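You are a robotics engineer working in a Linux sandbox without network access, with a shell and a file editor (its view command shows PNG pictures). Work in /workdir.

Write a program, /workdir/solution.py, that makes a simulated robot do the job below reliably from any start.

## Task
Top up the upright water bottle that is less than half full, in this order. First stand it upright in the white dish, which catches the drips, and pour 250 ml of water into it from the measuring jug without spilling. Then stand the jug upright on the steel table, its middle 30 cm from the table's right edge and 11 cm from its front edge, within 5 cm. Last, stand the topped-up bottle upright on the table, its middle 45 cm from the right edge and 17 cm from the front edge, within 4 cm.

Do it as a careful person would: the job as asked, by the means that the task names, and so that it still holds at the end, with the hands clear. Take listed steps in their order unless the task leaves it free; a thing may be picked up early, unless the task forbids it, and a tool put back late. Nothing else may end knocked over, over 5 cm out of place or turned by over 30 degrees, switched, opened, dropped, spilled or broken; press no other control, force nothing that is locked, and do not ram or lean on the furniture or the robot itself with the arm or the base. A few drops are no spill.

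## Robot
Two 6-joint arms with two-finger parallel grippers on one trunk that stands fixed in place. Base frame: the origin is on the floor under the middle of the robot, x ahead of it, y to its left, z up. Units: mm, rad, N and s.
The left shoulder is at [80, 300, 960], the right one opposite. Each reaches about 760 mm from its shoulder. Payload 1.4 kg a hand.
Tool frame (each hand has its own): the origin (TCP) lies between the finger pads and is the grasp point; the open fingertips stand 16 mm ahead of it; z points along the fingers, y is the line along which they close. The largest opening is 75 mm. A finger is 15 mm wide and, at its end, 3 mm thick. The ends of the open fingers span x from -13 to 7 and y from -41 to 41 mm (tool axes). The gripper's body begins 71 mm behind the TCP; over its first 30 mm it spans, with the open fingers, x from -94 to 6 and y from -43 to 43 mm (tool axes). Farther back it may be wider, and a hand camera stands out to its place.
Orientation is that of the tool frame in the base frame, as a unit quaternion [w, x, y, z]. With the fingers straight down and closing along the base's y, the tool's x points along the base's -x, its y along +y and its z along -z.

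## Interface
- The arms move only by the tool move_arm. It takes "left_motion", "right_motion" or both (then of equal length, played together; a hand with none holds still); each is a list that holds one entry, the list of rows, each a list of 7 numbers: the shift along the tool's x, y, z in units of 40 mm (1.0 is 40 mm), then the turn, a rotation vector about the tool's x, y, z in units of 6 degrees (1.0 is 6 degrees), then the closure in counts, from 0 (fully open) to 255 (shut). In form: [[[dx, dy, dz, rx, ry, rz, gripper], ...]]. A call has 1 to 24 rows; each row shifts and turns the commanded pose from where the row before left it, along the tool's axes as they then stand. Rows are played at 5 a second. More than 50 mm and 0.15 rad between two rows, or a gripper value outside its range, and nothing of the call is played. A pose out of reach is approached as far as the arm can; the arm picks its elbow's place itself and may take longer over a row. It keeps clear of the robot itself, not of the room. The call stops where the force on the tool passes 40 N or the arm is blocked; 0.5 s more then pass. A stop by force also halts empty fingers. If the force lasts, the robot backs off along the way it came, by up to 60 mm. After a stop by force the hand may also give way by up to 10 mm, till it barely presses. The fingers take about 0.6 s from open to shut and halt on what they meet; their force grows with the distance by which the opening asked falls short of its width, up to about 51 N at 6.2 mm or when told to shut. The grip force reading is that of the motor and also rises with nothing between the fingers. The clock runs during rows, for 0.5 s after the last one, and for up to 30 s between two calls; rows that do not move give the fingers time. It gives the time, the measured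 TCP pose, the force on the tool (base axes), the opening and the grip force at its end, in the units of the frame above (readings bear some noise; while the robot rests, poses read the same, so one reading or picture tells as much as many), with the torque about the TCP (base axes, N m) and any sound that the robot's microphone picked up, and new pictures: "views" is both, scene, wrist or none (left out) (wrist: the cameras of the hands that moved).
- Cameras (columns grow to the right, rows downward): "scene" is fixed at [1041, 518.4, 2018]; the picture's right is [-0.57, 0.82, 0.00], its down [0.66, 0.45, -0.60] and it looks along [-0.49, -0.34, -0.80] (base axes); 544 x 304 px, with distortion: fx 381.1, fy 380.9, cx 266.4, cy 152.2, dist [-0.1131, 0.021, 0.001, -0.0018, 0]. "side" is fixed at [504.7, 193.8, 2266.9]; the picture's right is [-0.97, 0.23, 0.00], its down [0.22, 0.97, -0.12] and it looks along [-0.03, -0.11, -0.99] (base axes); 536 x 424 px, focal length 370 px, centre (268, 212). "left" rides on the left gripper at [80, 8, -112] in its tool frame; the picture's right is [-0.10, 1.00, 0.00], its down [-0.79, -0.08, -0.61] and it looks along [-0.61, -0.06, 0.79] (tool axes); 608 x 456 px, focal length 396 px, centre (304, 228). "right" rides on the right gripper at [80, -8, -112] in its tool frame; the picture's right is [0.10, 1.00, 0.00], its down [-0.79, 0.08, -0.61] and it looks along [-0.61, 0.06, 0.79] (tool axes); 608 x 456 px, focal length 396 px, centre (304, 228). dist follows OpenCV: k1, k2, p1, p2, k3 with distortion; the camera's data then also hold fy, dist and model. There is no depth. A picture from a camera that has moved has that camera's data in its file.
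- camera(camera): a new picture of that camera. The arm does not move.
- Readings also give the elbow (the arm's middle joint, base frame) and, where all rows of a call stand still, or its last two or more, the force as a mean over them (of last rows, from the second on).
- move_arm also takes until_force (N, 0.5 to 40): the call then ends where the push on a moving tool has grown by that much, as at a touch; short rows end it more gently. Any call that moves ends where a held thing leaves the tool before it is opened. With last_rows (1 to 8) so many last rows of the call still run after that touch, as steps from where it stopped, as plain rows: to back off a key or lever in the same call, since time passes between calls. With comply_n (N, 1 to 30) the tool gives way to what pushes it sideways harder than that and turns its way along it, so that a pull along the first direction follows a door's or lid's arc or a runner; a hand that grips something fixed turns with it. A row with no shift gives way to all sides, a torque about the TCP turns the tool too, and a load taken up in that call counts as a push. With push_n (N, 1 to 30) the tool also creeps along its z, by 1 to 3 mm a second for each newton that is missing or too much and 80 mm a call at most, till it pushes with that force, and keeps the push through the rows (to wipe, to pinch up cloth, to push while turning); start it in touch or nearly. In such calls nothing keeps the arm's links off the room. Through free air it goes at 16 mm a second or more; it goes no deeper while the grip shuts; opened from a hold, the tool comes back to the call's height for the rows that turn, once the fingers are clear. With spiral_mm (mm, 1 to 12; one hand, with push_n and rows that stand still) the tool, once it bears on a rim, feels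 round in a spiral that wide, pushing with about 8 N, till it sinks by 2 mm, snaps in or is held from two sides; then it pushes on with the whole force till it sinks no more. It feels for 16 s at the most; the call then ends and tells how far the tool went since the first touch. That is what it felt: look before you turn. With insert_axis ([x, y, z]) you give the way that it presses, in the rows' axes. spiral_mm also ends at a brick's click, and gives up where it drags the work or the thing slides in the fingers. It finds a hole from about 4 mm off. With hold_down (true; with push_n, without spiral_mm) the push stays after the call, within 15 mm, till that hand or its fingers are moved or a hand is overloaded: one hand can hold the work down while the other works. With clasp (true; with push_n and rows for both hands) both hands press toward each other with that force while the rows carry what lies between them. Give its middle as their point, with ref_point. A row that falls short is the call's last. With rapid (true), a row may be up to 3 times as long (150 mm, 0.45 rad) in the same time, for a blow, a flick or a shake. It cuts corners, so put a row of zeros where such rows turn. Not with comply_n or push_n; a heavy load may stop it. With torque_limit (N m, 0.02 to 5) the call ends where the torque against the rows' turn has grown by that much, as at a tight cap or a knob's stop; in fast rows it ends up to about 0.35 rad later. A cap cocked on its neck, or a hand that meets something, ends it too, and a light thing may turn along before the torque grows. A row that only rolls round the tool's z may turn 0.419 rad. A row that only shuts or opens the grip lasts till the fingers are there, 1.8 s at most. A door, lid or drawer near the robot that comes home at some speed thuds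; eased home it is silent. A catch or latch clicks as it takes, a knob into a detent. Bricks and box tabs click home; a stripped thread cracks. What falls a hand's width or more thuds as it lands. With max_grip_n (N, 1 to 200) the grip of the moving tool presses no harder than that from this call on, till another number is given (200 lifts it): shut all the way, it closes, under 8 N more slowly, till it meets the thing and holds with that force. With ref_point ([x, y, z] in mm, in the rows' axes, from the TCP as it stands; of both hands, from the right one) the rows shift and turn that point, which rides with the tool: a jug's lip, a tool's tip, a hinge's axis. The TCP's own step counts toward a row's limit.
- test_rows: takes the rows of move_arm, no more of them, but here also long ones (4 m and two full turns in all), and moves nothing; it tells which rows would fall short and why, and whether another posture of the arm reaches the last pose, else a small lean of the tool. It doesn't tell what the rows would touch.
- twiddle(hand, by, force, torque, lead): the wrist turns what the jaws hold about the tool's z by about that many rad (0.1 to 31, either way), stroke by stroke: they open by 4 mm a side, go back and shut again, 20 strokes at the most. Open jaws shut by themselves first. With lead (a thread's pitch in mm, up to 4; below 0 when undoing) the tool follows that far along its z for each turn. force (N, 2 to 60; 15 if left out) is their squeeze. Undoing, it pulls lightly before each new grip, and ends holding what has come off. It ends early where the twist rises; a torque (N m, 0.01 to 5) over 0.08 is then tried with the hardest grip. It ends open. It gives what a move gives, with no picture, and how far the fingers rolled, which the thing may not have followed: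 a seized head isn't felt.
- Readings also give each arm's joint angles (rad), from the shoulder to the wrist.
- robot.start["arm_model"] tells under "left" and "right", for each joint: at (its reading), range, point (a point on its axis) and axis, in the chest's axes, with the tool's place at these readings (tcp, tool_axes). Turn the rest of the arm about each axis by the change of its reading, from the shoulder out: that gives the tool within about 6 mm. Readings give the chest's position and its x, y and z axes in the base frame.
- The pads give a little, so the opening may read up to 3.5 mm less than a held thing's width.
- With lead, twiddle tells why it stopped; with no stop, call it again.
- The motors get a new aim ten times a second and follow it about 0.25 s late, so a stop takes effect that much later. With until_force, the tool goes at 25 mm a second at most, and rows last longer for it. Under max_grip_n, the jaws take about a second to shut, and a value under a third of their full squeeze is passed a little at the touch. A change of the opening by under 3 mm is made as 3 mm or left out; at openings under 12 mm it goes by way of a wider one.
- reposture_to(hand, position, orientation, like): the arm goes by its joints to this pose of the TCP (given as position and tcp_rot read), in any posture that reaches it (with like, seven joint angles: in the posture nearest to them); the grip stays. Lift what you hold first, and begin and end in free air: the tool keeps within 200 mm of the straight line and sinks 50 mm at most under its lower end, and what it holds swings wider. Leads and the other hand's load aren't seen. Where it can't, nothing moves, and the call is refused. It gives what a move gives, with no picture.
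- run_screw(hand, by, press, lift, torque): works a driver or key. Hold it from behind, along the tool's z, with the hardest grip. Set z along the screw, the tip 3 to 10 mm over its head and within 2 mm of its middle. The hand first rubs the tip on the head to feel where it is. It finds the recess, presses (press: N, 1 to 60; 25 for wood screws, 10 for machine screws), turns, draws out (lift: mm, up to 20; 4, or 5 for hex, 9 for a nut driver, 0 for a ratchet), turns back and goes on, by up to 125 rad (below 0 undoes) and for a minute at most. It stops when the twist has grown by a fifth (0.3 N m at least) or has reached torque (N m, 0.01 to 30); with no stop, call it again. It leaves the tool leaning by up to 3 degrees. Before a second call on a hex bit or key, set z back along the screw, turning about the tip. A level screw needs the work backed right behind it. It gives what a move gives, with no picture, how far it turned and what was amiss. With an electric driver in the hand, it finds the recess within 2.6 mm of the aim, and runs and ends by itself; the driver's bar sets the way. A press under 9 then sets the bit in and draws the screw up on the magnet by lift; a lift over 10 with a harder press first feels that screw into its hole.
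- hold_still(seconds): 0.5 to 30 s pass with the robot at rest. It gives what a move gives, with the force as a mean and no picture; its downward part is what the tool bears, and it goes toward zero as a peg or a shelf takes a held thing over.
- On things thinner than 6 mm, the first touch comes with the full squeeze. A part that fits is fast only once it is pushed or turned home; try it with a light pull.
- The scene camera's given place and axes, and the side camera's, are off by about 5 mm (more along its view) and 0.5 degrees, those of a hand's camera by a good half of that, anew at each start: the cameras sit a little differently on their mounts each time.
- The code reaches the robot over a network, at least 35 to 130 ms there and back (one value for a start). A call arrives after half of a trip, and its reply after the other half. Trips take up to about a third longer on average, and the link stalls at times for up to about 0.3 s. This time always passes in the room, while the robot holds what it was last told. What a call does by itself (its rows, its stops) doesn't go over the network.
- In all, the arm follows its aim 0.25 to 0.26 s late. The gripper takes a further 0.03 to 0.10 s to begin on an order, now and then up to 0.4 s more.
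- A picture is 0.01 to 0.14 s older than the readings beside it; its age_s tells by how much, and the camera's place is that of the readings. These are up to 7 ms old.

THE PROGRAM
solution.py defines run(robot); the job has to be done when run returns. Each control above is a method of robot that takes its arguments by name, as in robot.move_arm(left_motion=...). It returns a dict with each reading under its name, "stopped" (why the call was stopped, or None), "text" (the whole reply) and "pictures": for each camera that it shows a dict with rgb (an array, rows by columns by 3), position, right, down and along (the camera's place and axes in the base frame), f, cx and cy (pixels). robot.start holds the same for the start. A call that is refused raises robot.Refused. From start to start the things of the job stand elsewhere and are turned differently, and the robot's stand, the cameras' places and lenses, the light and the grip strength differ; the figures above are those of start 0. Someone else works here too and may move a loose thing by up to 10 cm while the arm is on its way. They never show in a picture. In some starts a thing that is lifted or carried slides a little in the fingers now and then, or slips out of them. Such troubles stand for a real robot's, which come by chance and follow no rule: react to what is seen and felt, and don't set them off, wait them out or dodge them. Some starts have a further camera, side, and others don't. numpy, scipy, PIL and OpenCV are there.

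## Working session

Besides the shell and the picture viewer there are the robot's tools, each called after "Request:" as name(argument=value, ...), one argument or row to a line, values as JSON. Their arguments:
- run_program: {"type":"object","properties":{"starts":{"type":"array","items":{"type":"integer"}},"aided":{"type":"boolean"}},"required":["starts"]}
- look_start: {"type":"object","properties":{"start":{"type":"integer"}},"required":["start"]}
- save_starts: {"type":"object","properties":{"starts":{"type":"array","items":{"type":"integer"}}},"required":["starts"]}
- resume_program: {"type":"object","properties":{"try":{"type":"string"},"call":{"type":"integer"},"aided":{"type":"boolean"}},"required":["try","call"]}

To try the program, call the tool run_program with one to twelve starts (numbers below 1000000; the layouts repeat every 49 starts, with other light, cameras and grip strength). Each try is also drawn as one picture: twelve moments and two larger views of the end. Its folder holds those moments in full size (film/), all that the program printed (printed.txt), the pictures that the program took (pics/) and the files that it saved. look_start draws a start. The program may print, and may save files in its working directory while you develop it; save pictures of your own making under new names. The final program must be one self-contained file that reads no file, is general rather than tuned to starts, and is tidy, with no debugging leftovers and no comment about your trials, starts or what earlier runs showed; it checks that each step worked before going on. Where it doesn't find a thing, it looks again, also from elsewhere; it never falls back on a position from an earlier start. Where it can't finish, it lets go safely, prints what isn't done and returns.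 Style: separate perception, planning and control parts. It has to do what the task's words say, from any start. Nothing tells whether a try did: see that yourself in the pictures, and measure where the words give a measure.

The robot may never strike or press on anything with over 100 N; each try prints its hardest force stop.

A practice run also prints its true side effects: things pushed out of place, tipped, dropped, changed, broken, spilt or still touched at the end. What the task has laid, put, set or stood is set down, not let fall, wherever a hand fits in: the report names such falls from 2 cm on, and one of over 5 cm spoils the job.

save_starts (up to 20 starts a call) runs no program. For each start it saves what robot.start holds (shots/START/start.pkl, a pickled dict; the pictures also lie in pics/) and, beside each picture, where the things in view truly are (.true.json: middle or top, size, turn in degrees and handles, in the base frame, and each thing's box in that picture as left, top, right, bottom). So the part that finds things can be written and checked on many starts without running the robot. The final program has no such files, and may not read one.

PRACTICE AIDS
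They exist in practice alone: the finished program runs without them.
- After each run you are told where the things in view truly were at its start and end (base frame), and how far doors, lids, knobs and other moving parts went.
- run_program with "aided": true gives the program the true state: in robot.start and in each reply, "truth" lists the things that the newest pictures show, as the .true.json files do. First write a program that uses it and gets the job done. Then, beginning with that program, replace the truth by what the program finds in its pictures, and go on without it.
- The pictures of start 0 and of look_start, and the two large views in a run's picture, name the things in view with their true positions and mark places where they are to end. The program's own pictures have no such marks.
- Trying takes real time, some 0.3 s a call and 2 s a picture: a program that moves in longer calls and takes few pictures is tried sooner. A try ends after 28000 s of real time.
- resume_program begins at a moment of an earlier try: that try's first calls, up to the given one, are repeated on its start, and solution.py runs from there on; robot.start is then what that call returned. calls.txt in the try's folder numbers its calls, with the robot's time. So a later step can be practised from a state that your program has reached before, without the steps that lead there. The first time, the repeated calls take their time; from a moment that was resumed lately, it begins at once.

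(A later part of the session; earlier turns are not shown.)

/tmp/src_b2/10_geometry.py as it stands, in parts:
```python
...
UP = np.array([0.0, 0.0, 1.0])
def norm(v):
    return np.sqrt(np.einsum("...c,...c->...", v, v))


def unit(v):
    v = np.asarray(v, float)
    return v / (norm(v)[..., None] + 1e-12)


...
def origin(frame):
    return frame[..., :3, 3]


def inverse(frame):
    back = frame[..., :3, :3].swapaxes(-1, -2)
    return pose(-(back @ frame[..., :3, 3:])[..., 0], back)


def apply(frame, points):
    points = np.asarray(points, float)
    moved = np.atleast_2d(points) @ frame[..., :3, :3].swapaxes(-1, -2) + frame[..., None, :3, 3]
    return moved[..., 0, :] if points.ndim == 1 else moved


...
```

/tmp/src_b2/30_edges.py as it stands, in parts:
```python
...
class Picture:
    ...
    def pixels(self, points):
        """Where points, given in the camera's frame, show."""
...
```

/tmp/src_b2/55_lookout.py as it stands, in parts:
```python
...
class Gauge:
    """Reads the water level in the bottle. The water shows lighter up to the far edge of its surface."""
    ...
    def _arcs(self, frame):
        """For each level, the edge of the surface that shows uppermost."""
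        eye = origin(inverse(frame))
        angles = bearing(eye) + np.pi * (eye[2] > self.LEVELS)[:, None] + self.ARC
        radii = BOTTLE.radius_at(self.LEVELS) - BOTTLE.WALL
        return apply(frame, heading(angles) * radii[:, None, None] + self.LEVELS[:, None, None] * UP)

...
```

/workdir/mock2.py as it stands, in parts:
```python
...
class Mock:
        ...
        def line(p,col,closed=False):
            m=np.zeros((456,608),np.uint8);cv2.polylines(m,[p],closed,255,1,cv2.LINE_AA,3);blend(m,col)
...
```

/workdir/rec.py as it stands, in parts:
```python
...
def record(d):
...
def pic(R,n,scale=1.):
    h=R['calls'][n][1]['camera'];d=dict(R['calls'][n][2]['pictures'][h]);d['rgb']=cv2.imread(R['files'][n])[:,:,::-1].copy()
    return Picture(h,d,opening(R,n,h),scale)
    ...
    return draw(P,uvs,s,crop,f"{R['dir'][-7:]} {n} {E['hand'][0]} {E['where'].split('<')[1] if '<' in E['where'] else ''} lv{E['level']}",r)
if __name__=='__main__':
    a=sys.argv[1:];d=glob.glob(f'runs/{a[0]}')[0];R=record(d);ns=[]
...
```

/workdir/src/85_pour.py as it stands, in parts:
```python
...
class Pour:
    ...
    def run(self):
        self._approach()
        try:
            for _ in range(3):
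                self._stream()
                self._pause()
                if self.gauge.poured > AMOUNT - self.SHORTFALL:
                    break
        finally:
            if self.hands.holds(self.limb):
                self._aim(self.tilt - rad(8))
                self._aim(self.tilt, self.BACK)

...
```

Request:
run_program(
  starts=[6,28,5,50,23,14,21,35],
  aided=true,
)

```text
start 6: the program ran to its end; ended at 159 s after 101 calls; force stops 0; side effects: dish was pushed out of place; picture: runs/019_start6/film.png
truly, at the start (base frame, mm): part-filled water bottle middle [706.0, 164.0, 1007.0], turned -64.0 degrees; dish top [685.0, 37.0, 894.0], turned -2.0 degrees; measuring jug middle [679.0, -208.0, 962.0], turned 122.0 degrees; filling table apron top [635.0, 170.0, 890.0], turned -90.0 degrees; white plastic dish middle [685.0, 37.0, 910.0], turned -2.0 degrees; pump switch middle [684.0, -469.0, 1179.0], turned to -0.0 degrees (shut 0.0, open 90.0); sediment filter bowl middle [714.0, -577.0, 756.0], turned -90.0 degrees
truly, at the end (base frame, mm): part-filled water bottle middle [589.0, -10.0, 1011.0], turned -82.0 degrees; dish top [591.0, -10.0, 894.0], turned -7.0 degrees; measuring jug middle [587.0, -212.0, 962.0], turned -155.0 degrees; filling table apron top [635.0, 170.0, 890.0], turned -90.0 degrees; white plastic dish middle [591.0, -10.0, 910.0], turned -7.0 degrees; plastic bottle middle [895.0, 125.0, 963.0], turned -107.0 degrees; plastic bottle middle [946.0, 61.0, 922.0], turned -109.0 degrees; pump switch middle [684.0, -469.0, 1179.0], turned to -0.0 degrees (shut 0.0, open 90.0); plastic bottle middle [980.0, 265.0, 1032.0], turned -97.0 degrees; plastic bottle middle [1030.0, 152.0, 1040.0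], turned 64.0 degrees; plastic bottle middle [956.0, 6.0, 957.0], turned 100.0 degrees
truly, parts that move: pump switch turns from 0 (shut) to 90 (open) degrees: -0 at the start, -0 to -0 on the way, -0 at the end
Setback: the right hand can't get there
Setback: the right hand can't get there
Setback: the jug is not where it was
Setback: the jug is not where it was
Not done: the pouring (0 ml are in); standing the jug at its place; standing the bottle at its place; putting the dish back
clock 159 real 884

start 28: the program ran to its end; ended at 263 s after 250 calls; force stops 0; side effects: none; picture: runs/019_start28/film.png
truly, at the start (base frame, mm): part-filled water bottle middle [664.0, 81.0, 1007.0], turned -47.0 degrees; dish top [672.0, -63.0, 894.0], turned 159.0 degrees; measuring jug middle [596.0, -278.0, 962.0], turned 120.0 degrees; filling table apron top [635.0, 70.0, 890.0], turned -90.0 degrees; white plastic dish middle [672.0, -63.0, 910.0], turned 159.0 degrees
truly, at the end (base frame, mm): part-filled water bottle middle [710.0, -134.0, 1007.0], turned -81.0 degrees; dish top [635.0, -59.0, 894.0], turned 165.0 degrees; measuring jug middle [634.0, -280.0, 962.0], turned -87.0 degrees; filling table apron top [635.0, 70.0, 890.0], turned -90.0 degrees; white plastic dish middle [635.0, -59.0, 910.0], turned 165.0 degrees; pump switch middle [684.0, -569.0, 1179.0], turned to -0.0 degrees (shut 0.0, open 90.0); plastic bottle middle [895.0, 25.0, 963.0], turned -107.0 degrees; plastic bottle middle [980.0, 165.0, 1032.0], turned -97.0 degrees; plastic bottle middle [946.0, -39.0, 922.0], turned -109.0 degrees; plastic bottle middle [1030.0, 52.0, 1040.0], turned 64.0 degrees
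truly, parts that move: pump switch turns from 0 (shut) to 90 (open) degrees: -0 at the start, -0 to -0 on the way, -0 at the end; right filling tap turns from 0 (shut) to 90 (open) degrees: 90 at the start, 90 to 90 on the way, 90 at the end
Done: poured 310 ml.
clock 263 real 2562

start 5: the program ran to its end; ended at 290 s after 287 calls; force stops 0; side effects: none; picture: runs/019_start5/film.png
truly, at the start (base frame, mm): part-filled water bottle middle [595.0, 133.0, 1007.0], turned 118.0 degrees; dish top [586.0, -54.0, 894.0], turned 179.0 degrees; measuring jug middle [560.0, -245.0, 962.0], turned 50.0 degrees; filling table apron top [535.0, 120.0, 890.0], turned -90.0 degrees; white plastic dish middle [586.0, -54.0, 910.0], turned 179.0 degrees
truly, at the end (base frame, mm): part-filled water bottle middle [613.0, -107.0, 1007.0], turned 93.0 degrees; dish top [571.0, -15.0, 894.0], turned 178.0 degrees; measuring jug middle [535.0, -234.0, 962.0], turned -80.0 degrees; filling table apron top [535.0, 120.0, 890.0], turned -90.0 degrees; pump switch middle [584.0, -519.0, 1179.0], turned to -0.0 degrees (shut 0.0, open 90.0); white plastic dish middle [571.0, -15.0, 910.0], turned 178.0 degrees; plastic bottle middle [795.0, 75.0, 963.0], turned -107.0 degrees; plastic bottle middle [880.0, 215.0, 1032.0], turned -97.0 degrees; plastic bottle middle [846.0, 11.0, 922.0], turned -109.0 degrees; plastic bottle middle [930.0, 102.0, 1040.0], turned 64.0 degrees; water bottle middle [863.0, -442.0, 957.0], turned -8.0 degrees; bottle cap middle [846.0, -314.0, 847.0], turned -90.0 degrees; bottle cap middle [845.0, -278.0, 847.0], turned -90.0 degrees; plastic bottle middle [921.0, 248.0, 986.0], turned 78.0 degrees; water bottle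 middle [866.0, -509.0, 1007.0], turned 145.0 degrees; crushed bottle middle [959.0, 158.0, 1060.0], turned 82.0 degrees
truly, parts that move: pump switch turns from 0 (shut) to 90 (open) degrees: -0 at the start, -0 to -0 on the way, -0 at the end; right filling tap turns from 0 (shut) to 90 (open) degrees: 90 at the start, 90 to 90 on the way, 90 at the end
Done: poured 289 ml.
clock 290 real 2775

start 50: the program ran to its end; ended at 266 s after 253 calls; force stops 0; side effects: none; picture: runs/019_start50/film.png
truly, at the start (base frame, mm): part-filled water bottle middle [651.0, 177.0, 1007.0], turned -153.0 degrees; dish top [595.0, 60.0, 894.0], turned -90.0 degrees; measuring jug middle [742.0, -191.0, 962.0], turned -58.0 degrees; filling table apron top [635.0, 170.0, 890.0], turned -90.0 degrees; white plastic dish middle [595.0, 60.0, 910.0], turned -90.0 degrees; pump switch middle [684.0, -469.0, 1179.0], turned to -0.0 degrees (shut 0.0, open 90.0); sediment filter bowl middle [714.0, -577.0, 756.0], turned -90.0 degrees
truly, at the end (base frame, mm): part-filled water bottle middle [692.0, -37.0, 1007.0], turned 160.0 degrees; dish top [593.0, 33.0, 894.0], turned -92.0 degrees; measuring jug middle [637.0, -179.0, 962.0], turned -77.0 degrees; filling table apron top [635.0, 170.0, 890.0], turned -90.0 degrees; white plastic dish middle [593.0, 33.0, 910.0], turned -92.0 degrees; pump switch middle [684.0, -469.0, 1179.0], turned to -0.0 degrees (shut 0.0, open 90.0); plastic bottle middle [895.0, 125.0, 963.0], turned -107.0 degrees; plastic bottle middle [946.0, 61.0, 922.0], turned -109.0 degrees; plastic bottle middle [980.0, 265.0, 1032.0], turned -97.0 degrees; water bottle middle [963.0, -392.0, 957.0], turned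 -8.0 degrees; bottle cap middle [946.0, -264.0, 847.0], turned -90.0 degrees; bottle cap middle [945.0, -228.0, 847.0], turned -90.0 degrees; water bottle middle [966.0, -459.0, 1007.0], turned 145.0 degrees
truly, parts that move: pump switch turns from 0 (shut) to 90 (open) degrees: -0 at the start, -0 to -0 on the way, -0 at the end
Done: poured 292 ml.
clock 266 real 2557

start 23: the program ran to its end; ended at 250 s after 242 calls; force stops 0; side effects: none; picture: runs/019_start23/film.png
truly, at the start (base frame, mm): part-filled water bottle middle [677.0, 189.0, 1007.0], turned -60.0 degrees; dish top [534.0, 140.0, 894.0], turned -56.0 degrees; measuring jug middle [567.0, -149.0, 962.0], turned -81.0 degrees; filling table apron top [585.0, 170.0, 890.0], turned -90.0 degrees; white plastic dish middle [534.0, 140.0, 910.0], turned -56.0 degrees; sediment filter bowl middle [664.0, -577.0, 756.0], turned -90.0 degrees; pump switch middle [634.0, -469.0, 1179.0], turned to -0.0 degrees (shut 0.0, open 90.0)
truly, at the end (base frame, mm): part-filled water bottle middle [651.0, -27.0, 1007.0], turned -98.0 degrees; dish top [538.0, 110.0, 894.0], turned -59.0 degrees; measuring jug middle [584.0, -182.0, 962.0], turned -76.0 degrees; filling table apron top [585.0, 170.0, 890.0], turned -90.0 degrees; white plastic dish middle [538.0, 110.0, 910.0], turned -59.0 degrees; pump switch middle [634.0, -469.0, 1179.0], turned to -0.0 degrees (shut 0.0, open 90.0); plastic bottle middle [845.0, 125.0, 963.0], turned -107.0 degrees; plastic bottle middle [896.0, 61.0, 922.0], turned -109.0 degrees; plastic bottle middle [930.0, 265.0, 1032.0], turned -97.0 degrees; water bottle middle [913.0, -392.0, 957.0], turned -8.0 degrees; bottle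 cap middle [896.0, -264.0, 847.0], turned -90.0 degrees; bottle cap middle [895.0, -228.0, 847.0], turned -90.0 degrees; water bottle middle [916.0, -459.0, 1007.0], turned 145.0 degrees; bottle cap middle [896.0, -194.0, 847.0], turned -90.0 degrees
truly, parts that move: pump switch turns from 0 (shut) to 90 (open) degrees: -0 at the start, -0 to -0 on the way, -0 at the end; right filling tap turns from 0 (shut) to 90 (open) degrees: 90 at the start, 90 to 90 on the way, 90 at the end
Done: poured 247 ml.
clock 250 real 2571

start 14: the program ran to its end; ended at 225 s after 223 calls; force stops 0; side effects: none; picture: runs/019_start14/film.png
truly, at the start (base frame, mm): part-filled water bottle middle [584.0, 134.0, 1007.0], turned 167.0 degrees; dish top [559.0, -16.0, 894.0], turned -151.0 degrees; measuring jug middle [636.0, -260.0, 962.0], turned -56.0 degrees; white plastic dish middle [559.0, -16.0, 910.0], turned -151.0 degrees; pump switch middle [634.0, -519.0, 1179.0], turned to -0.0 degrees (shut 0.0, open 90.0); sediment filter bowl middle [664.0, -627.0, 756.0], turned -90.0 degrees
truly, at the end (base frame, mm): part-filled water bottle middle [650.0, -71.0, 1007.0], turned 144.0 degrees; dish top [559.0, -16.0, 894.0], turned -151.0 degrees; measuring jug middle [584.0, -232.0, 962.0], turned -81.0 degrees; filling table apron top [585.0, 120.0, 890.0], turned -90.0 degrees; pump switch middle [634.0, -519.0, 1179.0], turned to -0.0 degrees (shut 0.0, open 90.0); white plastic dish middle [559.0, -16.0, 910.0], turned -151.0 degrees; plastic bottle middle [845.0, 75.0, 963.0], turned -107.0 degrees; plastic bottle middle [930.0, 215.0, 1032.0], turned -97.0 degrees; plastic bottle middle [896.0, 11.0, 922.0], turned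 -109.0 degrees; plastic bottle middle [980.0, 102.0, 1040.0], turned 64.0 degrees
truly, parts that move: pump switch turns from 0 (shut) to 90 (open) degrees: -0 at the start, -0 to -0 on the way, -0 at the end; right filling tap turns from 0 (shut) to 90 (open) degrees: 90 at the start, 90 to 90 on the way, 90 at the end
Done: poured 247 ml.
clock 225 real 2459

start 21: the program ran to its end; ended at 203 s after 219 calls; force stops 0; side effects: none; picture: runs/019_start21/film.png
truly, at the start (base frame, mm): part-filled water bottle middle [541.0, 88.0, 1007.0], turned 112.0 degrees; dish top [553.0, -40.0, 894.0], turned -86.0 degrees; measuring jug middle [527.0, -339.0, 962.0], turned -64.0 degrees; filling table apron top [535.0, 70.0, 890.0], turned -90.0 degrees; white plastic dish middle [553.0, -40.0, 910.0], turned -86.0 degrees
truly, at the end (base frame, mm): part-filled water bottle middle [603.0, -133.0, 1007.0], turned 90.0 degrees; dish top [553.0, -40.0, 894.0], turned -86.0 degrees; measuring jug middle [538.0, -283.0, 962.0], turned -87.0 degrees; filling table apron top [535.0, 70.0, 890.0], turned -90.0 degrees; pump switch middle [584.0, -569.0, 1179.0], turned to -0.0 degrees (shut 0.0, open 90.0); white plastic dish middle [553.0, -40.0, 910.0], turned -86.0 degrees; plastic bottle middle [880.0, 165.0, 1032.0], turned -97.0 degrees; plastic bottle middle [795.0, 25.0, 963.0], turned -107.0 degrees; plastic bottle middle [930.0, 52.0, 1040.0], turned 64.0 degrees; plastic bottle middle [846.0, -39.0, 922.0], turned -109.0 degrees; water bottle middle [863.0, -492.0, 957.0], turned -8.0 degrees
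truly, parts that move: pump switch turns from 0 (shut) to 90 (open) degrees: -0 at the start, -0 to -0 on the way, -0 at the end; left filling tap turns from 0 (shut) to 90 (open) degrees: 0 at the start, 0 to 0 on the way, 0 at the end; right filling tap turns from 0 (shut) to 90 (open) degrees: 90 at the start, 90 to 90 on the way, 90 at the end
Done: poured 250 ml.
clock 203 real 2145

start 35: the program ran to its end; ended at 216 s after 223 calls; force stops 0; side effects: none; picture: runs/019_start35/film.png
truly, at the start (base frame, mm): part-filled water bottle middle [600.0, 132.0, 1007.0], turned 180.0 degrees; dish top [524.0, -2.0, 894.0], turned 81.0 degrees; measuring jug middle [620.0, -182.0, 962.0], turned -103.0 degrees; filling table apron top [585.0, 120.0, 890.0], turned -90.0 degrees; white plastic dish middle [524.0, -2.0, 910.0], turned 81.0 degrees; pump switch middle [634.0, -519.0, 1179.0], turned to -0.0 degrees (shut 0.0, open 90.0); sediment filter bowl middle [664.0, -627.0, 756.0], turned -90.0 degrees
truly, at the end (base frame, mm): part-filled water bottle middle [646.0, -73.0, 1007.0], turned 151.0 degrees; dish top [524.0, -2.0, 894.0], turned 81.0 degrees; measuring jug middle [587.0, -236.0, 962.0], turned -82.0 degrees; filling table apron top [585.0, 120.0, 890.0], turned -90.0 degrees; pump switch middle [634.0, -519.0, 1179.0], turned to -0.0 degrees (shut 0.0, open 90.0); white plastic dish middle [524.0, -2.0, 910.0], turned 81.0 degrees; plastic bottle middle [845.0, 75.0, 963.0], turned -107.0 degrees; plastic bottle middle [930.0, 215.0, 1032.0], turned -97.0 degrees; plastic bottle middle [896.0, 11.0, 922.0], turned -109.0 degrees
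truly, parts that move: pump switch turns from 0 (shut) to 90 (open) degrees: -0 at the start, -0 to -0 on the way, -0 at the end
Done: poured 311 ml.
clock 216 real 2326
```

```bash
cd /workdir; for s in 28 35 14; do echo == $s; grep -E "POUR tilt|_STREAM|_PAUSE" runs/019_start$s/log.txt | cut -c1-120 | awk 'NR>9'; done
```

```text
== 28
137  170.1  1154s    POUR tilt 40.5/40.4 dry 28 water 0 poured 0 lip [-3.6 -0.1 12.6]
139  171.2  1174s    POUR tilt 41.9/41.9 dry 28 water 0 poured 0 lip [-4.1  0.2 12.5]
141  172.2  1201s    POUR tilt 43.2/43.1 dry 28 water 0 poured 0 lip [-4.5  0.4 10.7]
143  173.2  1232s    POUR tilt 44.4/44.5 dry 28 water 0 poured 0 lip [-4.8  0.2  9.8]
145  174.3  1261s    POUR tilt 45.7/45.5 dry 28 water 0 poured 0 lip [-4.4 -0.4  9.6]
147  175.3  1294s    POUR tilt 46.9/47.1 dry 28 water 0 poured 0 lip [-2.5 -0.8 11.6]
149  176.3  1335s    POUR tilt 48.0/48.1 dry 28 water 0 poured 0 lip [-3.7  0.9 12. ]
151  177.4  1388s    POUR tilt 49.1/49.1 dry 28 water 0 poured 31 lip [-2.4  1.3 11.1]
153  178.7  1432s    POUR tilt 49.7/49.9 dry 28 water 513 poured 43 lip [-4.1 -0.2 10.5]
155  179.7  1474s    POUR tilt 50.1/50.2 dry 28 water 513 poured 46 lip [-4.6  0.4 10.5]
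157  180.7  1513s    POUR tilt 51.0/51.0 dry 28 water 513 poured 60 lip [-4.8 -0.   8.6]
159  181.8  1547s    POUR tilt 51.7/51.6 dry 28 water 513 poured 73 lip [-3.1  0.   9.5]
161  182.7  1577s    POUR tilt 52.3/52.2 dry 28 water 513 poured 92 lip [-3.8 -0.3  8.2]
163  183.8  1610s    POUR tilt 52.8/52.5 dry 28 water 513 poured 95 lip [-3.5  0.   7.9]
165  184.9  1641s    POUR tilt 53.5/53.7 dry 28 water 513 poured 107 lip [-2.7 -0.3 10.7]
167  185.8  1670s    POUR tilt 54.4/54.7 dry 28 water 513 poured 123 lip [-2.7  0.7 10. ]
169  186.8  1704s    POUR tilt 55.0/55.1 dry 28 water 513 poured 138 lip [-3.2  0.9  9.1]
171  187.8  1745s    POUR tilt 55.5/55.5 dry 28 water 513 poured 153 lip [-4.5  0.4  7.5]
173  188.8  1782s    POUR tilt 56.0/55.9 dry 28 water 513 poured 164 lip [-3.4 -0.2  9.7]
175  189.9  1822s    POUR tilt 56.7/56.6 dry 28 water 513 poured 182 lip [-4.1  0.   9.3]
177  190.9  1860s    POUR tilt 57.3/57.7 dry 28 water 513 poured 190 lip [-3.9 -0.2  8.7]
179  191.9  1898s    POUR tilt 57.9/57.7 dry 28 water 513 poured 200 lip [-3.6 -0.3  9. ]
181  192.9  1934s    POUR tilt 58.4/58.6 dry 28 water 513 poured 242 lip [-3.9  0.7  8.3]
181  192.9  1934s _PAUSE
185  195.5  2022s    POUR tilt 51.4/51.3 dry 55 water 513 poured 280 lip [-3.1 -5.2  9.1]
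187  196.5  2045s    POUR tilt 51.4/51.5 dry 55 water 513 poured 310 lip [-3.7 -2.6  7.3]
== 35
100  115.0   742s    POUR tilt 40.5/40.3 dry 28 water 0 poured 0 lip [-3.8  1.8 15.1]
102  116.0   763s    POUR tilt 41.9/41.9 dry 28 water 0 poured 0 lip [-2.7  1.2 16.7]
104  117.0   783s    POUR tilt 43.2/43.2 dry 28 water 0 poured 0 lip [-4.7  2.2 14.5]
106  118.0   803s    POUR tilt 44.4/44.7 dry 28 water 0 poured 0 lip [-3.5  1.3 15.1]
108  118.9   824s    POUR tilt 45.7/45.7 dry 28 water 0 poured 0 lip [-2.9  1.7 13. ]
110  119.9   857s    POUR tilt 46.9/46.7 dry 28 water 0 poured 0 lip [-3.6 -0.4 12.3]
112  120.8   904s    POUR tilt 48.0/48.1 dry 28 water 0 poured 0 lip [-3.7 -0.1 10. ]
114  121.8   962s    POUR tilt 49.1/49.2 dry 28 water 0 poured 6 lip [-3.6 -0.2 10.3]
116  122.7  1002s    POUR tilt 50.1/49.9 dry 28 water 0 poured 29 lip [-3.4 -0.6 14.2]
118  123.7  1040s    POUR tilt 50.7/50.6 dry 28 water 0 poured 43 lip [-4.4 -0.  12.7]
120  124.7  1081s    POUR tilt 51.0/50.8 dry 28 water 489 poured 54 lip [-3.5  0.4 11.9]
122  125.7  1122s    POUR tilt 51.6/51.8 dry 28 water 489 poured 65 lip [-3.1  0.8 11.2]
124  126.6  1172s    POUR tilt 52.3/52.5 dry 28 water 489 poured 82 lip [-4.8  0.8 10.1]
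126  127.7  1215s    POUR tilt 52.8/52.8 dry 28 water 489 poured 92 lip [-3.3 -0.1  8.5]
128  128.7  1257s    POUR tilt 53.4/53.4 dry 28 water 489 poured 102 lip [-3.6  0.   8.2]
130  129.7  1298s    POUR tilt 54.2/54.3 dry 28 water 489 poured 114 lip [-5.   0.2  7.2]
132  130.6  1342s    POUR tilt 54.9/54.9 dry 28 water 489 poured 132 lip [-4.1  0.7  6.3]
134  131.6  1382s    POUR tilt 55.4/55.4 dry 28 water 489 poured 142 lip [-3.8  0.8  7.2]
136  132.6  1423s    POUR tilt 56.0/56.0 dry 28 water 489 poured 157 lip [-3.6  0.5  7.3]
138  133.6  1463s    POUR tilt 56.6/56.7 dry 28 water 489 poured 166 lip [-2.7  0.9  9. ]
140  134.6  1497s    POUR tilt 57.3/57.2 dry 28 water 489 poured 182 lip [-3.5 -1.  11. ]
142  135.5  1530s    POUR tilt 58.0/57.9 dry 28 water 489 poured 190 lip [-3.3 -0.1 10.5]
144  136.4  1561s    POUR tilt 58.6/58.8 dry 28 water 489 poured 207 lip [-4.1  0.1  9.6]
146  137.4  1592s    POUR tilt 58.8/58.9 dry 28 water 489 poured 215 lip [-4.   0.2  9.8]
148  138.3  1621s    POUR tilt 59.0/58.8 dry 28 water 489 poured 228 lip [-3.8 -0.9 11.4]
150  139.3  1652s    POUR tilt 59.0/58.9 dry 28 water 489 poured 267 lip [-3.7 -1.2 10.4]
150  139.3  1652s _PAUSE
154  141.9  1729s    POUR tilt 52.0/51.7 dry 56 water 489 poured 290 lip [-1.2 -4.8  9.7]
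156  142.8  1755s    POUR tilt 52.0/51.7 dry 56 water 489 poured 311 lip [-2.  -4.7  9.7]
== 14
106  130.5   936s    POUR tilt 40.5/40.3 dry 28 water 0 poured 0 lip [-3.4  3.9 17. ]
108  131.5   967s    POUR tilt 41.9/42.0 dry 28 water 0 poured 0 lip [-3.7  3.6 15.1]
110  132.7   989s    POUR tilt 43.2/43.2 dry 28 water 0 poured 0 lip [-3.3  1.9 13.3]
112  133.8  1011s    POUR tilt 44.4/44.4 dry 28 water 0 poured 0 lip [-3.1  1.4 12.2]
114  134.8  1035s    POUR tilt 45.7/46.0 dry 28 water 0 poured 11 lip [-3.3  0.6 11.2]
116  135.8  1073s    POUR tilt 46.7/46.7 dry 28 water 0 poured 0 lip [-4.  -0.1  9.3]
118  136.8  1106s    POUR tilt 47.8/47.8 dry 28 water 0 poured 0 lip [-3.5 -1.9 12.6]
120  137.8  1144s    POUR tilt 48.9/49.0 dry 28 water 0 poured 23 lip [-3.6 -0.7 10. ]
122  138.8  1187s    POUR tilt 49.6/49.9 dry 28 water 0 poured 34 lip [-4.  -0.3  9.5]
124  139.9  1233s    POUR tilt 50.1/50.2 dry 28 water 504 poured 54 lip [-4.   0.1  9.8]
126  140.8  1278s    POUR tilt 50.6/50.4 dry 28 water 504 poured 57 lip [-3.7 -0.9 11.6]
128  141.9  1322s    POUR tilt 51.3/51.2 dry 28 water 504 poured 68 lip [-3.7  0.  10.6]
130  142.8  1366s    POUR tilt 52.1/52.1 dry 28 water 504 poured 87 lip [-3.1  0.1  9. ]
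132  143.9  1412s    POUR tilt 52.7/52.6 dry 28 water 504 poured 92 lip [-3.1  0.4 10.8]
134  145.0  1453s    POUR tilt 53.3/53.5 dry 28 water 504 poured 106 lip [-4.4  0.8  9.3]
136  146.0  1489s    POUR tilt 54.1/54.3 dry 28 water 504 poured 120 lip [-4.8  1.2  8.6]
138  147.0  1521s    POUR tilt 54.7/54.6 dry 28 water 504 poured 135 lip [-3.2  0.9  9. ]
140  148.0  1550s    POUR tilt 55.3/55.1 dry 28 water 504 poured 147 lip [-3.9  0.7  9. ]
142  148.9  1583s    POUR tilt 55.9/55.9 dry 28 water 504 poured 158 lip [-3.3  0.1  7.8]
144  149.9  1611s    POUR tilt 56.6/56.6 dry 28 water 504 poured 171 lip [-3.7  0.3  8.7]
146  150.9  1643s    POUR tilt 57.2/57.3 dry 28 water 504 poured 179 lip [-2.8 -0.8 10.2]
148  151.9  1684s    POUR tilt 58.0/58.1 dry 28 water 504 poured 194 lip [-3.8 -1.  10. ]
150  152.9  1722s    POUR tilt 58.6/58.6 dry 28 water 504 poured 220 lip [-3.5 -0.5 10.1]
152  153.9  1758s    POUR tilt 58.6/58.6 dry 28 water 504 poured 231 lip [-3.2 -0.6 10.1]
154  154.8  1794s    POUR tilt 58.6/58.6 dry 28 water 504 poured 236 lip [-4.2 -1.  10.2]
156  155.8  1831s    POUR tilt 58.6/58.6 dry 28 water 504 poured 245 lip [-3.8 -0.9 10. ]
156  155.8  1831s _PAUSE
160  158.5  1897s    POUR tilt 51.6/51.4 dry 56 water 504 poured 245 lip [-1.1 -4.5 10.8]
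162  159.5  1919s    POUR tilt 51.6/51.3 dry 56 water 504 poured 247 lip [-2.1 -4.8 10.2]
```

```bash
cd /workdir && grep -v "   fit " runs/019_start6/log.txt | sed 's/ dq\[[^]]*\]//' | cut -c1-200 | sed -n '14,125p'
```

```text
 12   23.4    66s   pic l look<find_things<g<attempt dish[680.  40. 890.] err[-5.  3. -0.] bottle[703. 167. 890.] err[-3.  2. -0.] jug[ 680. -214.  890.] err[-7.  6. -0.] dyaw2 lv72.0
 12   23.4    66s MOVE_DISH
 13   23.4    81s   r 24 travel<go<watch<take miss[-19.   8.   2.] w75.1 g0.0 F[-6.  0. -4.] W0.0 lead0 
 14   30.4    84s   r 2 travel<go<watch<take miss[-2.  2.  3.] w75.1 g0.1 F[-13.  -2. -10.] W0.0 lead0 
 15   31.4    93s   l 12 travel<go<take<move_dish miss[-2.  4.  3.] w42.2 g0.2 F[-11.   6.  -3.] W0.0 lead0 
 16   34.4    96s   pic r look<_make_sure<take<move_dish dish[679.  39. 890.] err[-6.  2. -0.] bottle[701. 166. 890.] err[-5.  2. -0.] jug[ 678. -215.  890.] err[-9.  6.  0.] dyaw2 lv72.0
 17   34.4    99s   pic l glance<_make_sure<take<move_dish dish[678.  39. 890.] err[-7.  2. -0.] bottle[701. 166. 890.] err[-5.  2. -0.] jug[ 677. -215.  890.] err[-10.   6.   0.] dyaw2 lv72.0
 18   34.4   103s   l 5 move<take<move_dish<g miss[-1. -2.  1.] w42.2 g0.3 F[-11.   5.  -1.] W0.0 lead4 
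 19   37.0   106s   pic r look<_make_sure<take<move_dish dish[678.  39. 890.] err[-7.  2. -0.] bottle[701. 165. 890.] err[-5.  1. -0.] jug[ 677. -215.  890.] err[-10.   6.   0.] dyaw2 lv72.0
 20   37.0   109s   pic l glance<_make_sure<take<move_dish dish[678.  39. 890.] err[-7.  2. -0.] bottle[700. 165. 890.] err[-6.  1. -0.] jug[ 677. -215.  890.] err[-10.   6.   0.] dyaw2 lv72.0
 21   37.0   111s   l 1 move<take<move_dish<g miss[ 2. -2.  2.] w42.2 g0.1 F[ 4. -2.  1.] W0.0 lead4 
 22   38.6   113s   l 1 settle<take<move_dish<g miss[ -1.  -0. -13.] w42.2 g0.1 F[ 8. -3.  0.] W0.0 lead4 
 23   39.4   115s   l 2 settle<take<move_dish<g miss[-1. -0. -7.] w42.2 g0.0 F[-2.  1. -2.] W0.0 lead5 
 24   40.5   117s   l 1 settle<take<move_dish<g miss[-1.  1. -4.] w42.2 g0.0 F[-3.  1. -3.] W0.0 lead10 
 25   41.3   128s   l 5 take<move_dish<g<<lambda> miss[1. 1. 2.] w5.2 g18.2 F[ 0.  0. -0.] W0.0 lead10 
 26   45.1   146s   l 7 move<lead<move_dish<g miss[1. 2. 0.] w5.2 g18.6 F[ 5. -3.  0.] W0.0 lead9 
 27   47.1   148s   pic r look<check<move_dish<g dish*[589.  -9. 889.] err[-6.  3. -1.] tilt1/None bottle[699. 166. 890.] err[-7.  2. -0.] jug[ 676. -214.  890.] err[-11.   7.   0.] dyaw2 lv72.0
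 28   47.1   153s   l 1 move<lead<move_dish<g miss[ 0.  2. -2.] w5.2 g18.3 F[ 7. -5. -0.] W0.0 lead9 
 29   48.6   154s   pic r look<check<move_dish<g dish?[584.  -6. 890.] err[-7.  4.  0.] bottle[699. 166. 890.] err[-7.  2. -0.] jug[ 676. -214.  890.] err[-11.   7.   0.] dyaw2 lv72.0
 30   48.6   159s   l 2 let_go<move_dish<g<<lambda> miss[ 1.  2. -1.] w42.2 g0.2 F[ 6. -3.  0.] W0.0 lead9 
 31   50.5   162s   l 4 move<let_go<move_dish<g miss[ 3. -0.  2.] w42.2 g0.0 F[ 4. -2. -1.] W0.0 lead8 
 32   51.9   165s   pic r look<move_dish<g<<lambda> dish[583.  -7. 890.] err[-8.  3. -0.] bottle[699. 166. 890.] err[-7.  2. -0.] jug[ 676. -213.  890.] err[-11.   7.   0.] dyaw2 lv72.0
 32   51.9   165s STAND_BOTTLE_IN_DISH
 33   51.9   172s   r 5 travel<go<watch<take miss[ 2.  1. -6.] w75.1 g0.1 F[6. 1. 5.] W0.0 lead0 
 34   55.3   178s   l 8 travel<go<take<take_bottle miss[ 2. -1. -4.] w75.1 g0.1 F[ 6. -1.  3.] W0.0 lead0 
 35   58.0   180s   pic r look<_make_sure<take<take_bottle dish[584.  -8. 890.] err[-7.  2.  0.] bottle[700. 167. 890.] err[-6.  2. -0.] jug[ 676. -213.  890.] err[-10.   7.   0.] dyaw2 lv73.0
 36   58.0   183s   pic l glance<_make_sure<take<take_bottle dish[584.  -8. 890.] err[-7.  2.  0.] bottle[700. 167. 890.] err[-6.  2. -0.] jug[ 676. -213.  890.] err[-10.   7.   0.] dyaw2 lv73.0
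 37   58.0   187s   l 6 move<take<take_bottle<stand_bottle_in_dish miss[-3.  0.  9.] w75.1 g0.0 F[-11.   2.  -3.] W0.0 lead4 
 38   60.7   189s   pic r look<_make_sure<take<take_bottle dish[584.  -8. 890.] err[-7.  2.  0.] bottle[700. 167. 890.] err[-6.  3. -0.] jug[ 677. -213.  890.] err[-10.   7.   0.] dyaw2 lv73.0
 39   60.7   191s   pic l glance<_make_sure<take<take_bottle dish[584.  -8. 890.] err[-7.  2.  0.] bottle[700. 167. 890.] err[-6.  3. -0.] jug[ 677. -213.  890.] err[-10.   7.   0.] dyaw2 lv73.0
 40   60.7   193s   l 2 move<take<take_bottle<stand_bottle_in_dish miss[-1.  1.  3.] w75.1 g0.0 F[-11.   1.  -4.] W0.0 lead3 
 41   62.5   195s   l 1 settle<take<take_bottle<stand_bottle_in_dish miss[-0.  1. -1.] w75.1 g0.1 F[-7.  1. -2.] W0.0 lead5 
 42   63.3   206s   l 5 take<take_bottle<stand_bottle_in_dish<g miss[0. 1. 0.] w25.2 g23.6 F[-6.  2.  0.] W0.0 lead5 
 43   67.5   210s   l 3 lift<take_bottle<stand_bottle_in_dish<g miss[0. 0. 2.] w25.2 g23.4 F[-6.  1. -2.] W2.2 lead26 
 44   68.7   229s   l 5 move<lead<lift<take_bottle miss[1. 1. 0.] w25.2 g23.5 F[-8.  1. -6.] W2.2 lead26 
 45   70.3   231s   pic r look<check<lift<take_bottle dish[584.  -8. 890.] err[-7.  2.  0.] bottle*[701. 166. 953.] err[-6.  4. -1.] tilt0/1 jug[ 676. -213.  890.] err[-10.   7.   0.] dyaw2 lv73.0
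 46   70.3   245s   l 13 move<lead<carry<hover miss[  6.  -3. -11.] w25.2 g23.4 F[ 6. -2. -0.] W2.2 lead25 
 47   74.1   248s   l 2 settle<carry<hover<stand_bottle_in_dish miss[ 2. -0. -1.] w25.2 g23.5 F[ 3. -1. -2.] W2.2 lead33 
 48   75.1   251s   pic r look<check<confirm<hover dish[584.  -8. 890.] err[-7.  2. -0.] bottle*[585.  -9. 955.] err[-5.  2. -0.] tilt0/0 jug[ 676. -213.  890.] err[-10.   7.   0.] dyaw2 lv74.0
 49   75.1   258s   l 4 move<lead<put<set_down miss[ 1. -0. -4.] w25.2 g23.2 F[ 5. -3. -0.] W2.2 lead33 
 50   77.6   262s   l 3 move<lead<put<set_down miss[1. 0. 0.] w25.2 g23.9 F[ 4. -2. -0.] W2.2 lead33 
 51   78.8   266s   l 3 put<set_down<stand_bottle_in_dish<g miss[ 1. -1. -2.] w25.2 g23.5 F[-1.  1.  1.] W0.0 lead0 
 52   80.0   276s   l 2 let_go<put<set_down<stand_bottle_in_dish miss[ 1. -1. -2.] w75.1 g0.1 F[ 4. -1.  0.] W0.0 lead0 
 53   81.4   284s   l 6 move<let_go<put<set_down miss[ 3. -2. -5.] w75.1 g0.1 F[ 7. -4.  2.] W0.0 lead0 
 54   83.2   288s   pic r look<set_down<stand_bottle_in_dish<g dish[584.  -8. 890.] err[-7.  2. -0.] bottle[583.  -9. 894.] err[-6.  1. -0.] jug[ 677. -213.  890.] err[-10.   7.   0.] dyaw2 lv73.0
 54   83.2   288s TURN_JUG
 55   83.2   312s   l 15 travel<go<watch<take miss[-2. -1.  4.] w75.1 g0.1 F[ 2. -0.  1.] W0.0 lead0 
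 56   88.6   334s   r 18 travel<go<take<turn_jug miss[-1. -3.  1.] w42.2 g0.1 F[-9. -4. -4.] W0.0 lead0 
 57   92.8   336s   pic l look<_make_sure<take<turn_jug dish[584.  -8. 890.] err[-7.  2. -0.] bottle[583.  -9. 894.] err[-6.  1. -0.] jug[ 678. -214.  890.] err[-9.  6. -0.] dyaw1 lv73.0
 58   92.8   342s   pic r glance<_make_sure<take<turn_jug dish[584.  -8. 890.] err[-7.  2. -0.] bottle[583.  -9. 894.] err[-6.  1. -0.] jug[ 678. -214.  890.] err[-9.  6. -0.] dyaw1 lv73.0
 59   92.8   356s   r 5 move<take<turn_jug<g miss[2. 0. 5.] w42.2 g0.0 F[ 3. -1.  2.] W0.0 lead2 
 60   95.4   359s   pic l look<_make_sure<take<turn_jug dish[585.  -8. 890.] err[-6.  2. -0.] bottle[583.  -9. 894.] err[-6.  1. -0.] jug[ 678. -214.  890.] err[-9.  6. -0.] dyaw1 lv73.0
 61   95.4   368s   pic r glance<_make_sure<take<turn_jug dish[585.  -8. 890.] err[-6.  2. -0.] bottle[583.  -9. 894.] err[-6.  1. -0.] jug[ 678. -214.  890.] err[-9.  6. -0.] dyaw1 lv73.0
 62   95.4   377s   r 1 move<take<turn_jug<g miss[ 1.  0. -1.] w42.2 g0.0 F[ 0. -1.  2.] W0.0 lead5 
 63   97.4   391s   r 5 take<turn_jug<g<attempt miss[ 3. -2.  2.] w8.1 g59.2 F[3. 1. 2.] W0.0 lead5 
 64   99.2   400s   r 2 turn_jug<g<attempt<run miss[ 3. -2.  2.] w8.1 g59.3 F[12.  3.  2.] W1.5 lead11 
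 65  100.2   447s   r 24 move<lead<turn_jug<g miss[-2.  7.  1.] w6.7 g59.2 F[-8.  7. -5.] W1.5 lead6 
 66  105.6   456s   r 1 let_go<turn_jug<g<attempt miss[-2.  7.  1.] w6.7 g59.2 F[-5.  6. -3.] W0.0 lead0 
 67  106.4   479s   r 2 let_go<turn_jug<g<attempt miss[-2.  9.  3.] w41.4 g0.1 F[1. 0. 1.] W0.0 lead0 
 68  108.4   491s   r 5 move<let_go<turn_jug<g miss[-1.  2.  3.] w41.4 g0.0 F[-6.  4. -4.] W0.0 lead0 
 69  110.0   494s   pic l look<turn_jug<g<attempt dish[585.  -9. 890.] err[-6.  1. -0.] bottle[584. -10. 894.] err[-5.  0. -0.] jug[ 592. -205.  890.] err[-8.  0. -0.] dyaw14 lv73.0
 69  110.0   494s TAKE_JUG
 70  110.0   512s   l 5 travel<go<watch<take miss[ 2. -1. -6.] w75.1 g0.1 F[ 8. -5.  7.] W0.0 lead0 
 71  112.7   553s   r 24 travel<go<take<take_jug miss[ -6.  -1. -11.] w41.4 g0.0 F[-0. -0.  2.] W0.0 lead0 
 72  118.6   564s   r 3 travel<go<take<take_jug miss[ 1. -1.  5.] w41.4 g0.1 F[1. 0. 2.] W0.0 lead0 
 73  119.8   566s   pic l look<_make_sure<take<take_jug dish[585.  -9. 890.] err[-6.  1. -0.] bottle[584. -10. 894.] err[-5.  0. -0.] jug[ 592. -206.  890.] err[-8.  0. -0.] dyaw2 lv73.0
 74  119.8   571s   pic r glance<_make_sure<take<take_jug dish[585.  -9. 890.] err[-6.  1. -0.] bottle[584. -10. 894.] err[-5.  0. -0.] jug[ 592. -206.  890.] err[-8.  0. -0.] dyaw2 lv73.0
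 74  119.8   571s RAISED Setback("the right hand can't get there") move<take<take_jug<g
 74  119.8   571s FREE_HANDS
 75  119.8   576s   r 1 free<attempt<<genexpr><free_hands miss[-0. -0. -2.] w41.4 g0.0 F[1. 0. 1.] W0.0 lead3 
 76  121.3   584s   r 2 let_go<free<attempt<<genexpr> miss[-0. -0. -2.] w41.4 g0.1 F[-0.  0.  1.] W0.0 lead3 
 76  122.2   584s TURN_JUG
 77  122.2   602s   l 5 travel<go<watch<take miss[-2.  3.  5.] w75.1 g0.2 F[-4.  0. -1.] W0.0 lead0 
 78  124.5   622s   r 10 travel<go<take<turn_jug miss[-3.  1. -0.] w41.4 g0.0 F[-11.  -5.  -5.] W0.0 lead0 
 79  127.5   624s   pic l look<_make_sure<take<turn_jug dish[585.  -9. 890.] err[-6.  1. -0.] bottle[584. -10. 894.] err[-5.  0. -0.] jug[ 592. -205.  890.] err[-8.  0. -0.] dyaw2 lv73.0
 80  127.5   630s   pic r glance<_make_sure<take<turn_jug dish[585.  -9. 890.] err[-6.  1. -0.] bottle[584. -10. 894.] err[-5. -0. -0.] jug[ 592. -204.  890.] err[-8.  2. -0.] dyaw2 lv73.0
 81  127.5   645s   r 5 move<take<turn_jug<g miss[ 3. -0. -6.] w41.4 g0.0 F[6. 4. 2.] W0.0 lead2 
 82  130.0   647s   pic l look<_make_sure<take<turn_jug dish[585.  -9. 890.] err[-6.  1. -0.] bottle[584. -10. 894.] err[-5. -0. -0.] jug[ 592. -204.  890.] err[-8.  2. -0.] dyaw2 lv73.0
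 83  130.0   656s   pic r glance<_make_sure<take<turn_jug dish[585.  -9. 890.] err[-6.  1. -0.] bottle[584. -10. 894.] err[-5. -0. -0.] jug?[ 592. -204.  890.] err[-8.  2. -0.] dyaw2 lv73.0
 83  130.0   656s RAISED Setback('the jug is not where it was') _make_sure<take<turn_jug<g
 83  130.0   656s FREE_HANDS
 84  130.0   663s   r 1 free<attempt<<genexpr><free_hands miss[ 0.  0. -0.] w41.4 g0.1 F[-5. -1. -1.] W0.0 lead2 
 85  131.9   671s   r 2 let_go<free<attempt<<genexpr> miss[ 0.  0. -0.] w41.4 g0.0 F[-4. -1. -2.] W0.0 lead2 
 86  132.8   682s   r 5 move<let_go<free<attempt miss[ 1. -0.  3.] w41.4 g0.0 F[ 1.  0. -1.] W0.0 lead2 
 86  134.4   682s FIND_THINGS
 87  134.4   711s   r 14 travel<go<view<seek miss[ 3. -2. -2.] w74.7 g0.1 F[ 4. -0.  2.] W0.0 lead0 
 88  138.4   713s   pic r look<seek<find_things<g dish[586. -10. 890.] err[-5.  0. -0.] bottle[584. -10. 894.] err[-5. -0. -0.] jug[ 594. -203.  890.] err[-7.  3.  0.] dyaw2 lv73.0
 88  138.4   713s TURN_JUG
 89  138.4   751s   r 14 travel<go<take<turn_jug miss[-2. -2.  1.] w41.4 g0.1 F[-4. -3. -2.] W0.0 lead0 
 90  143.4   754s   pic l look<_make_sure<take<turn_jug dish[586. -10. 890.] err[-5.  0. -0.] bottle[584. -10. 894.] err[-5. -0. -0.] jug[ 594. -203.  890.] err[-6.  3.  0.] dyaw1 lv73.0
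 91  143.4   760s   pic r glance<_make_sure<take<turn_jug dish[586. -10. 890.] err[-5.  0. -0.] bottle[584. -10. 894.] err[-4. -0. -0.] jug[ 594. -203.  890.] err[-6.  3.  0.] dyaw1 lv73.0
 92  143.4   775s   r 5 move<take<turn_jug<g miss[ 3.  0. -9.] w41.4 g0.2 F[6. 3. 2.] W0.0 lead2 
 93  145.9   778s   pic l look<_make_sure<take<turn_jug dish[586. -10. 890.] err[-5.  0. -0.] bottle[584. -10. 894.] err[-4. -0. -0.] jug[ 594. -203.  890.] err[-6.  3.  0.] dyaw1 lv73.0
 94  145.9   785s   pic r glance<_make_sure<take<turn_jug dish[586. -10. 890.] err[-5.  0. -0.] bottle[584. -10. 894.] err[-4. -0. -0.] jug?[ 594. -203.  890.] err[-6.  3.  0.] dyaw1 lv73.0
 94  145.9   785s RAISED Setback('the jug is not where it was') _make_sure<take<turn_jug<g
 94  145.9   785s FREE_HANDS
 95  145.9   795s   r 2 free<attempt<<genexpr><free_hands miss[ 1.  0. -0.] w41.4 g0.1 F[ 1. -0.  0.] W0.0 lead2 
 96  147.8   800s   r 2 let_go<free<attempt<<genexpr> miss[1. 0. 0.] w41.4 g0.0 F[1. 0. 1.] W0.0 lead2 
 97  148.8   813s   r 5 move<let_go<free<attempt miss[ 1. -0.  0.] w41.4 g0.0 F[-12.  -6.  -6.] W0.0 lead3 
 97  150.4   813s FIND_THINGS
 98  150.4   848s   r 18 travel<go<view<seek miss[ 3.  1. -4.] w74.7 g0.0 F[5. 3. 5.] W0.0 lead0 
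 99  155.1   851s   pic r look<seek<find_things<g dish[586.  -9. 890.] err[-5.  1. -0.] bottle[585. -10. 894.] err[-4.  0.  0.] jug[ 595. -205.  890.] err[-5.  1. -0.] dyaw1 lv73.0
 99  155.1   851s FREE_HANDS
 99  155.1   851s EXTRA
100  155.1   880s   r 12 travel<go<view<run miss[-0. -1.  1.] w74.7 g0.1 F[-2. -4. -1.] W0.0 lead0 
101  159.1   884s   pic r look<run<<module><_run_code dish[586.  -9. 890.] err[-5.  1. -0.] bottle[585. -10. 894.] err[-4.  0.  0.] jug[ 596. -205.  890.] err[-4.  1. -0.] dyaw1 lv73.0
101  159.1   884s END
```

```bash
cd /workdir && cat > t45.py <<'E'
"rectified strips of the bottle during the pour: t45.py run lo hi step"
from rec import *
def strip(R,n,F=None,s=2.0):
    P=pic(R,n);E=R['est'][n];F=inverse(E['cam'])@E['poses']['bottle'] if F is None else F
    eye=origin(inverse(F));side=np.cross(UP,unit(eye*(1,1,0)))
    z=np.arange(250,40,-1/s);x=np.arange(-40,40,1/s)
    pts=x[None,:,None]*side+z[:,None,None]*UP
    uv=P.pixels(apply(F,pts.reshape(-1,3))).reshape(len(z),len(x),2).astype(np.float32)
    im=cv2.remap(P.rgb[:,:,::-1].copy(),uv,None,cv2.INTER_CUBIC)
    im=np.uint8(np.clip(im*1.35,0,255))
    a=Gauge()._arcs(F)[int(E['level']-12)][10];u=P.pixels(a);k=np.argmin(norm(uv[:,len(x)//2]-u))
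    cv2.line(im,(0,k),(14,k),(0,0,255),2);cv2.line(im,(len(x)-14,k),(len(x),k),(0,0,255),2)
    cv2.putText(im,f"{n} {E['level']:.0f}",(3,len(z)-6),0,.5,(0,255,255),1,cv2.LINE_AA);return im
if __name__=='__main__':
    rows=[]
    for d in sys.argv[1:]:
        R=record('runs/'+d);ns=[n for n,E in R['est'].items() if E['where'].startswith('_look')]
        ref=[n for n,E in R['est'].items() if E['where'].startswith('_approach')][-1]
        after=[n for n in R['est'] if n>ns[-1] and not R['est'][n]['where'].startswith('glance')]
        E=R['est'][ref];print(d,'eye',origin(inverse(E['poses']['bottle'])@E['cam']).round())
        rows.append(np.hstack([strip(R,n) for n in [ref]+ns[-18:-8:3]+ns[-7:]]))
    cv2.imwrite('v/a.png',np.vstack(rows))
E
export OMP_NUM_THREADS=1 OPENBLAS_NUM_THREADS=1; timeout 200 python3 t45.py 019_start28 019_start35 019_start14 && cp v/a.png v/b.png && timeout 200 python3 t45.py 019_start5 019_start50 019_start21
```

```text
019_start28 eye [-261.  126.  323.]
019_start35 eye [-267.   14.  299.]
019_start14 eye [-283.   97.  327.]
019_start5 eye [-262.   42.  297.]
019_start50 eye [-297.   35.  301.]
019_start21 eye [-282.   42.  288.]
```

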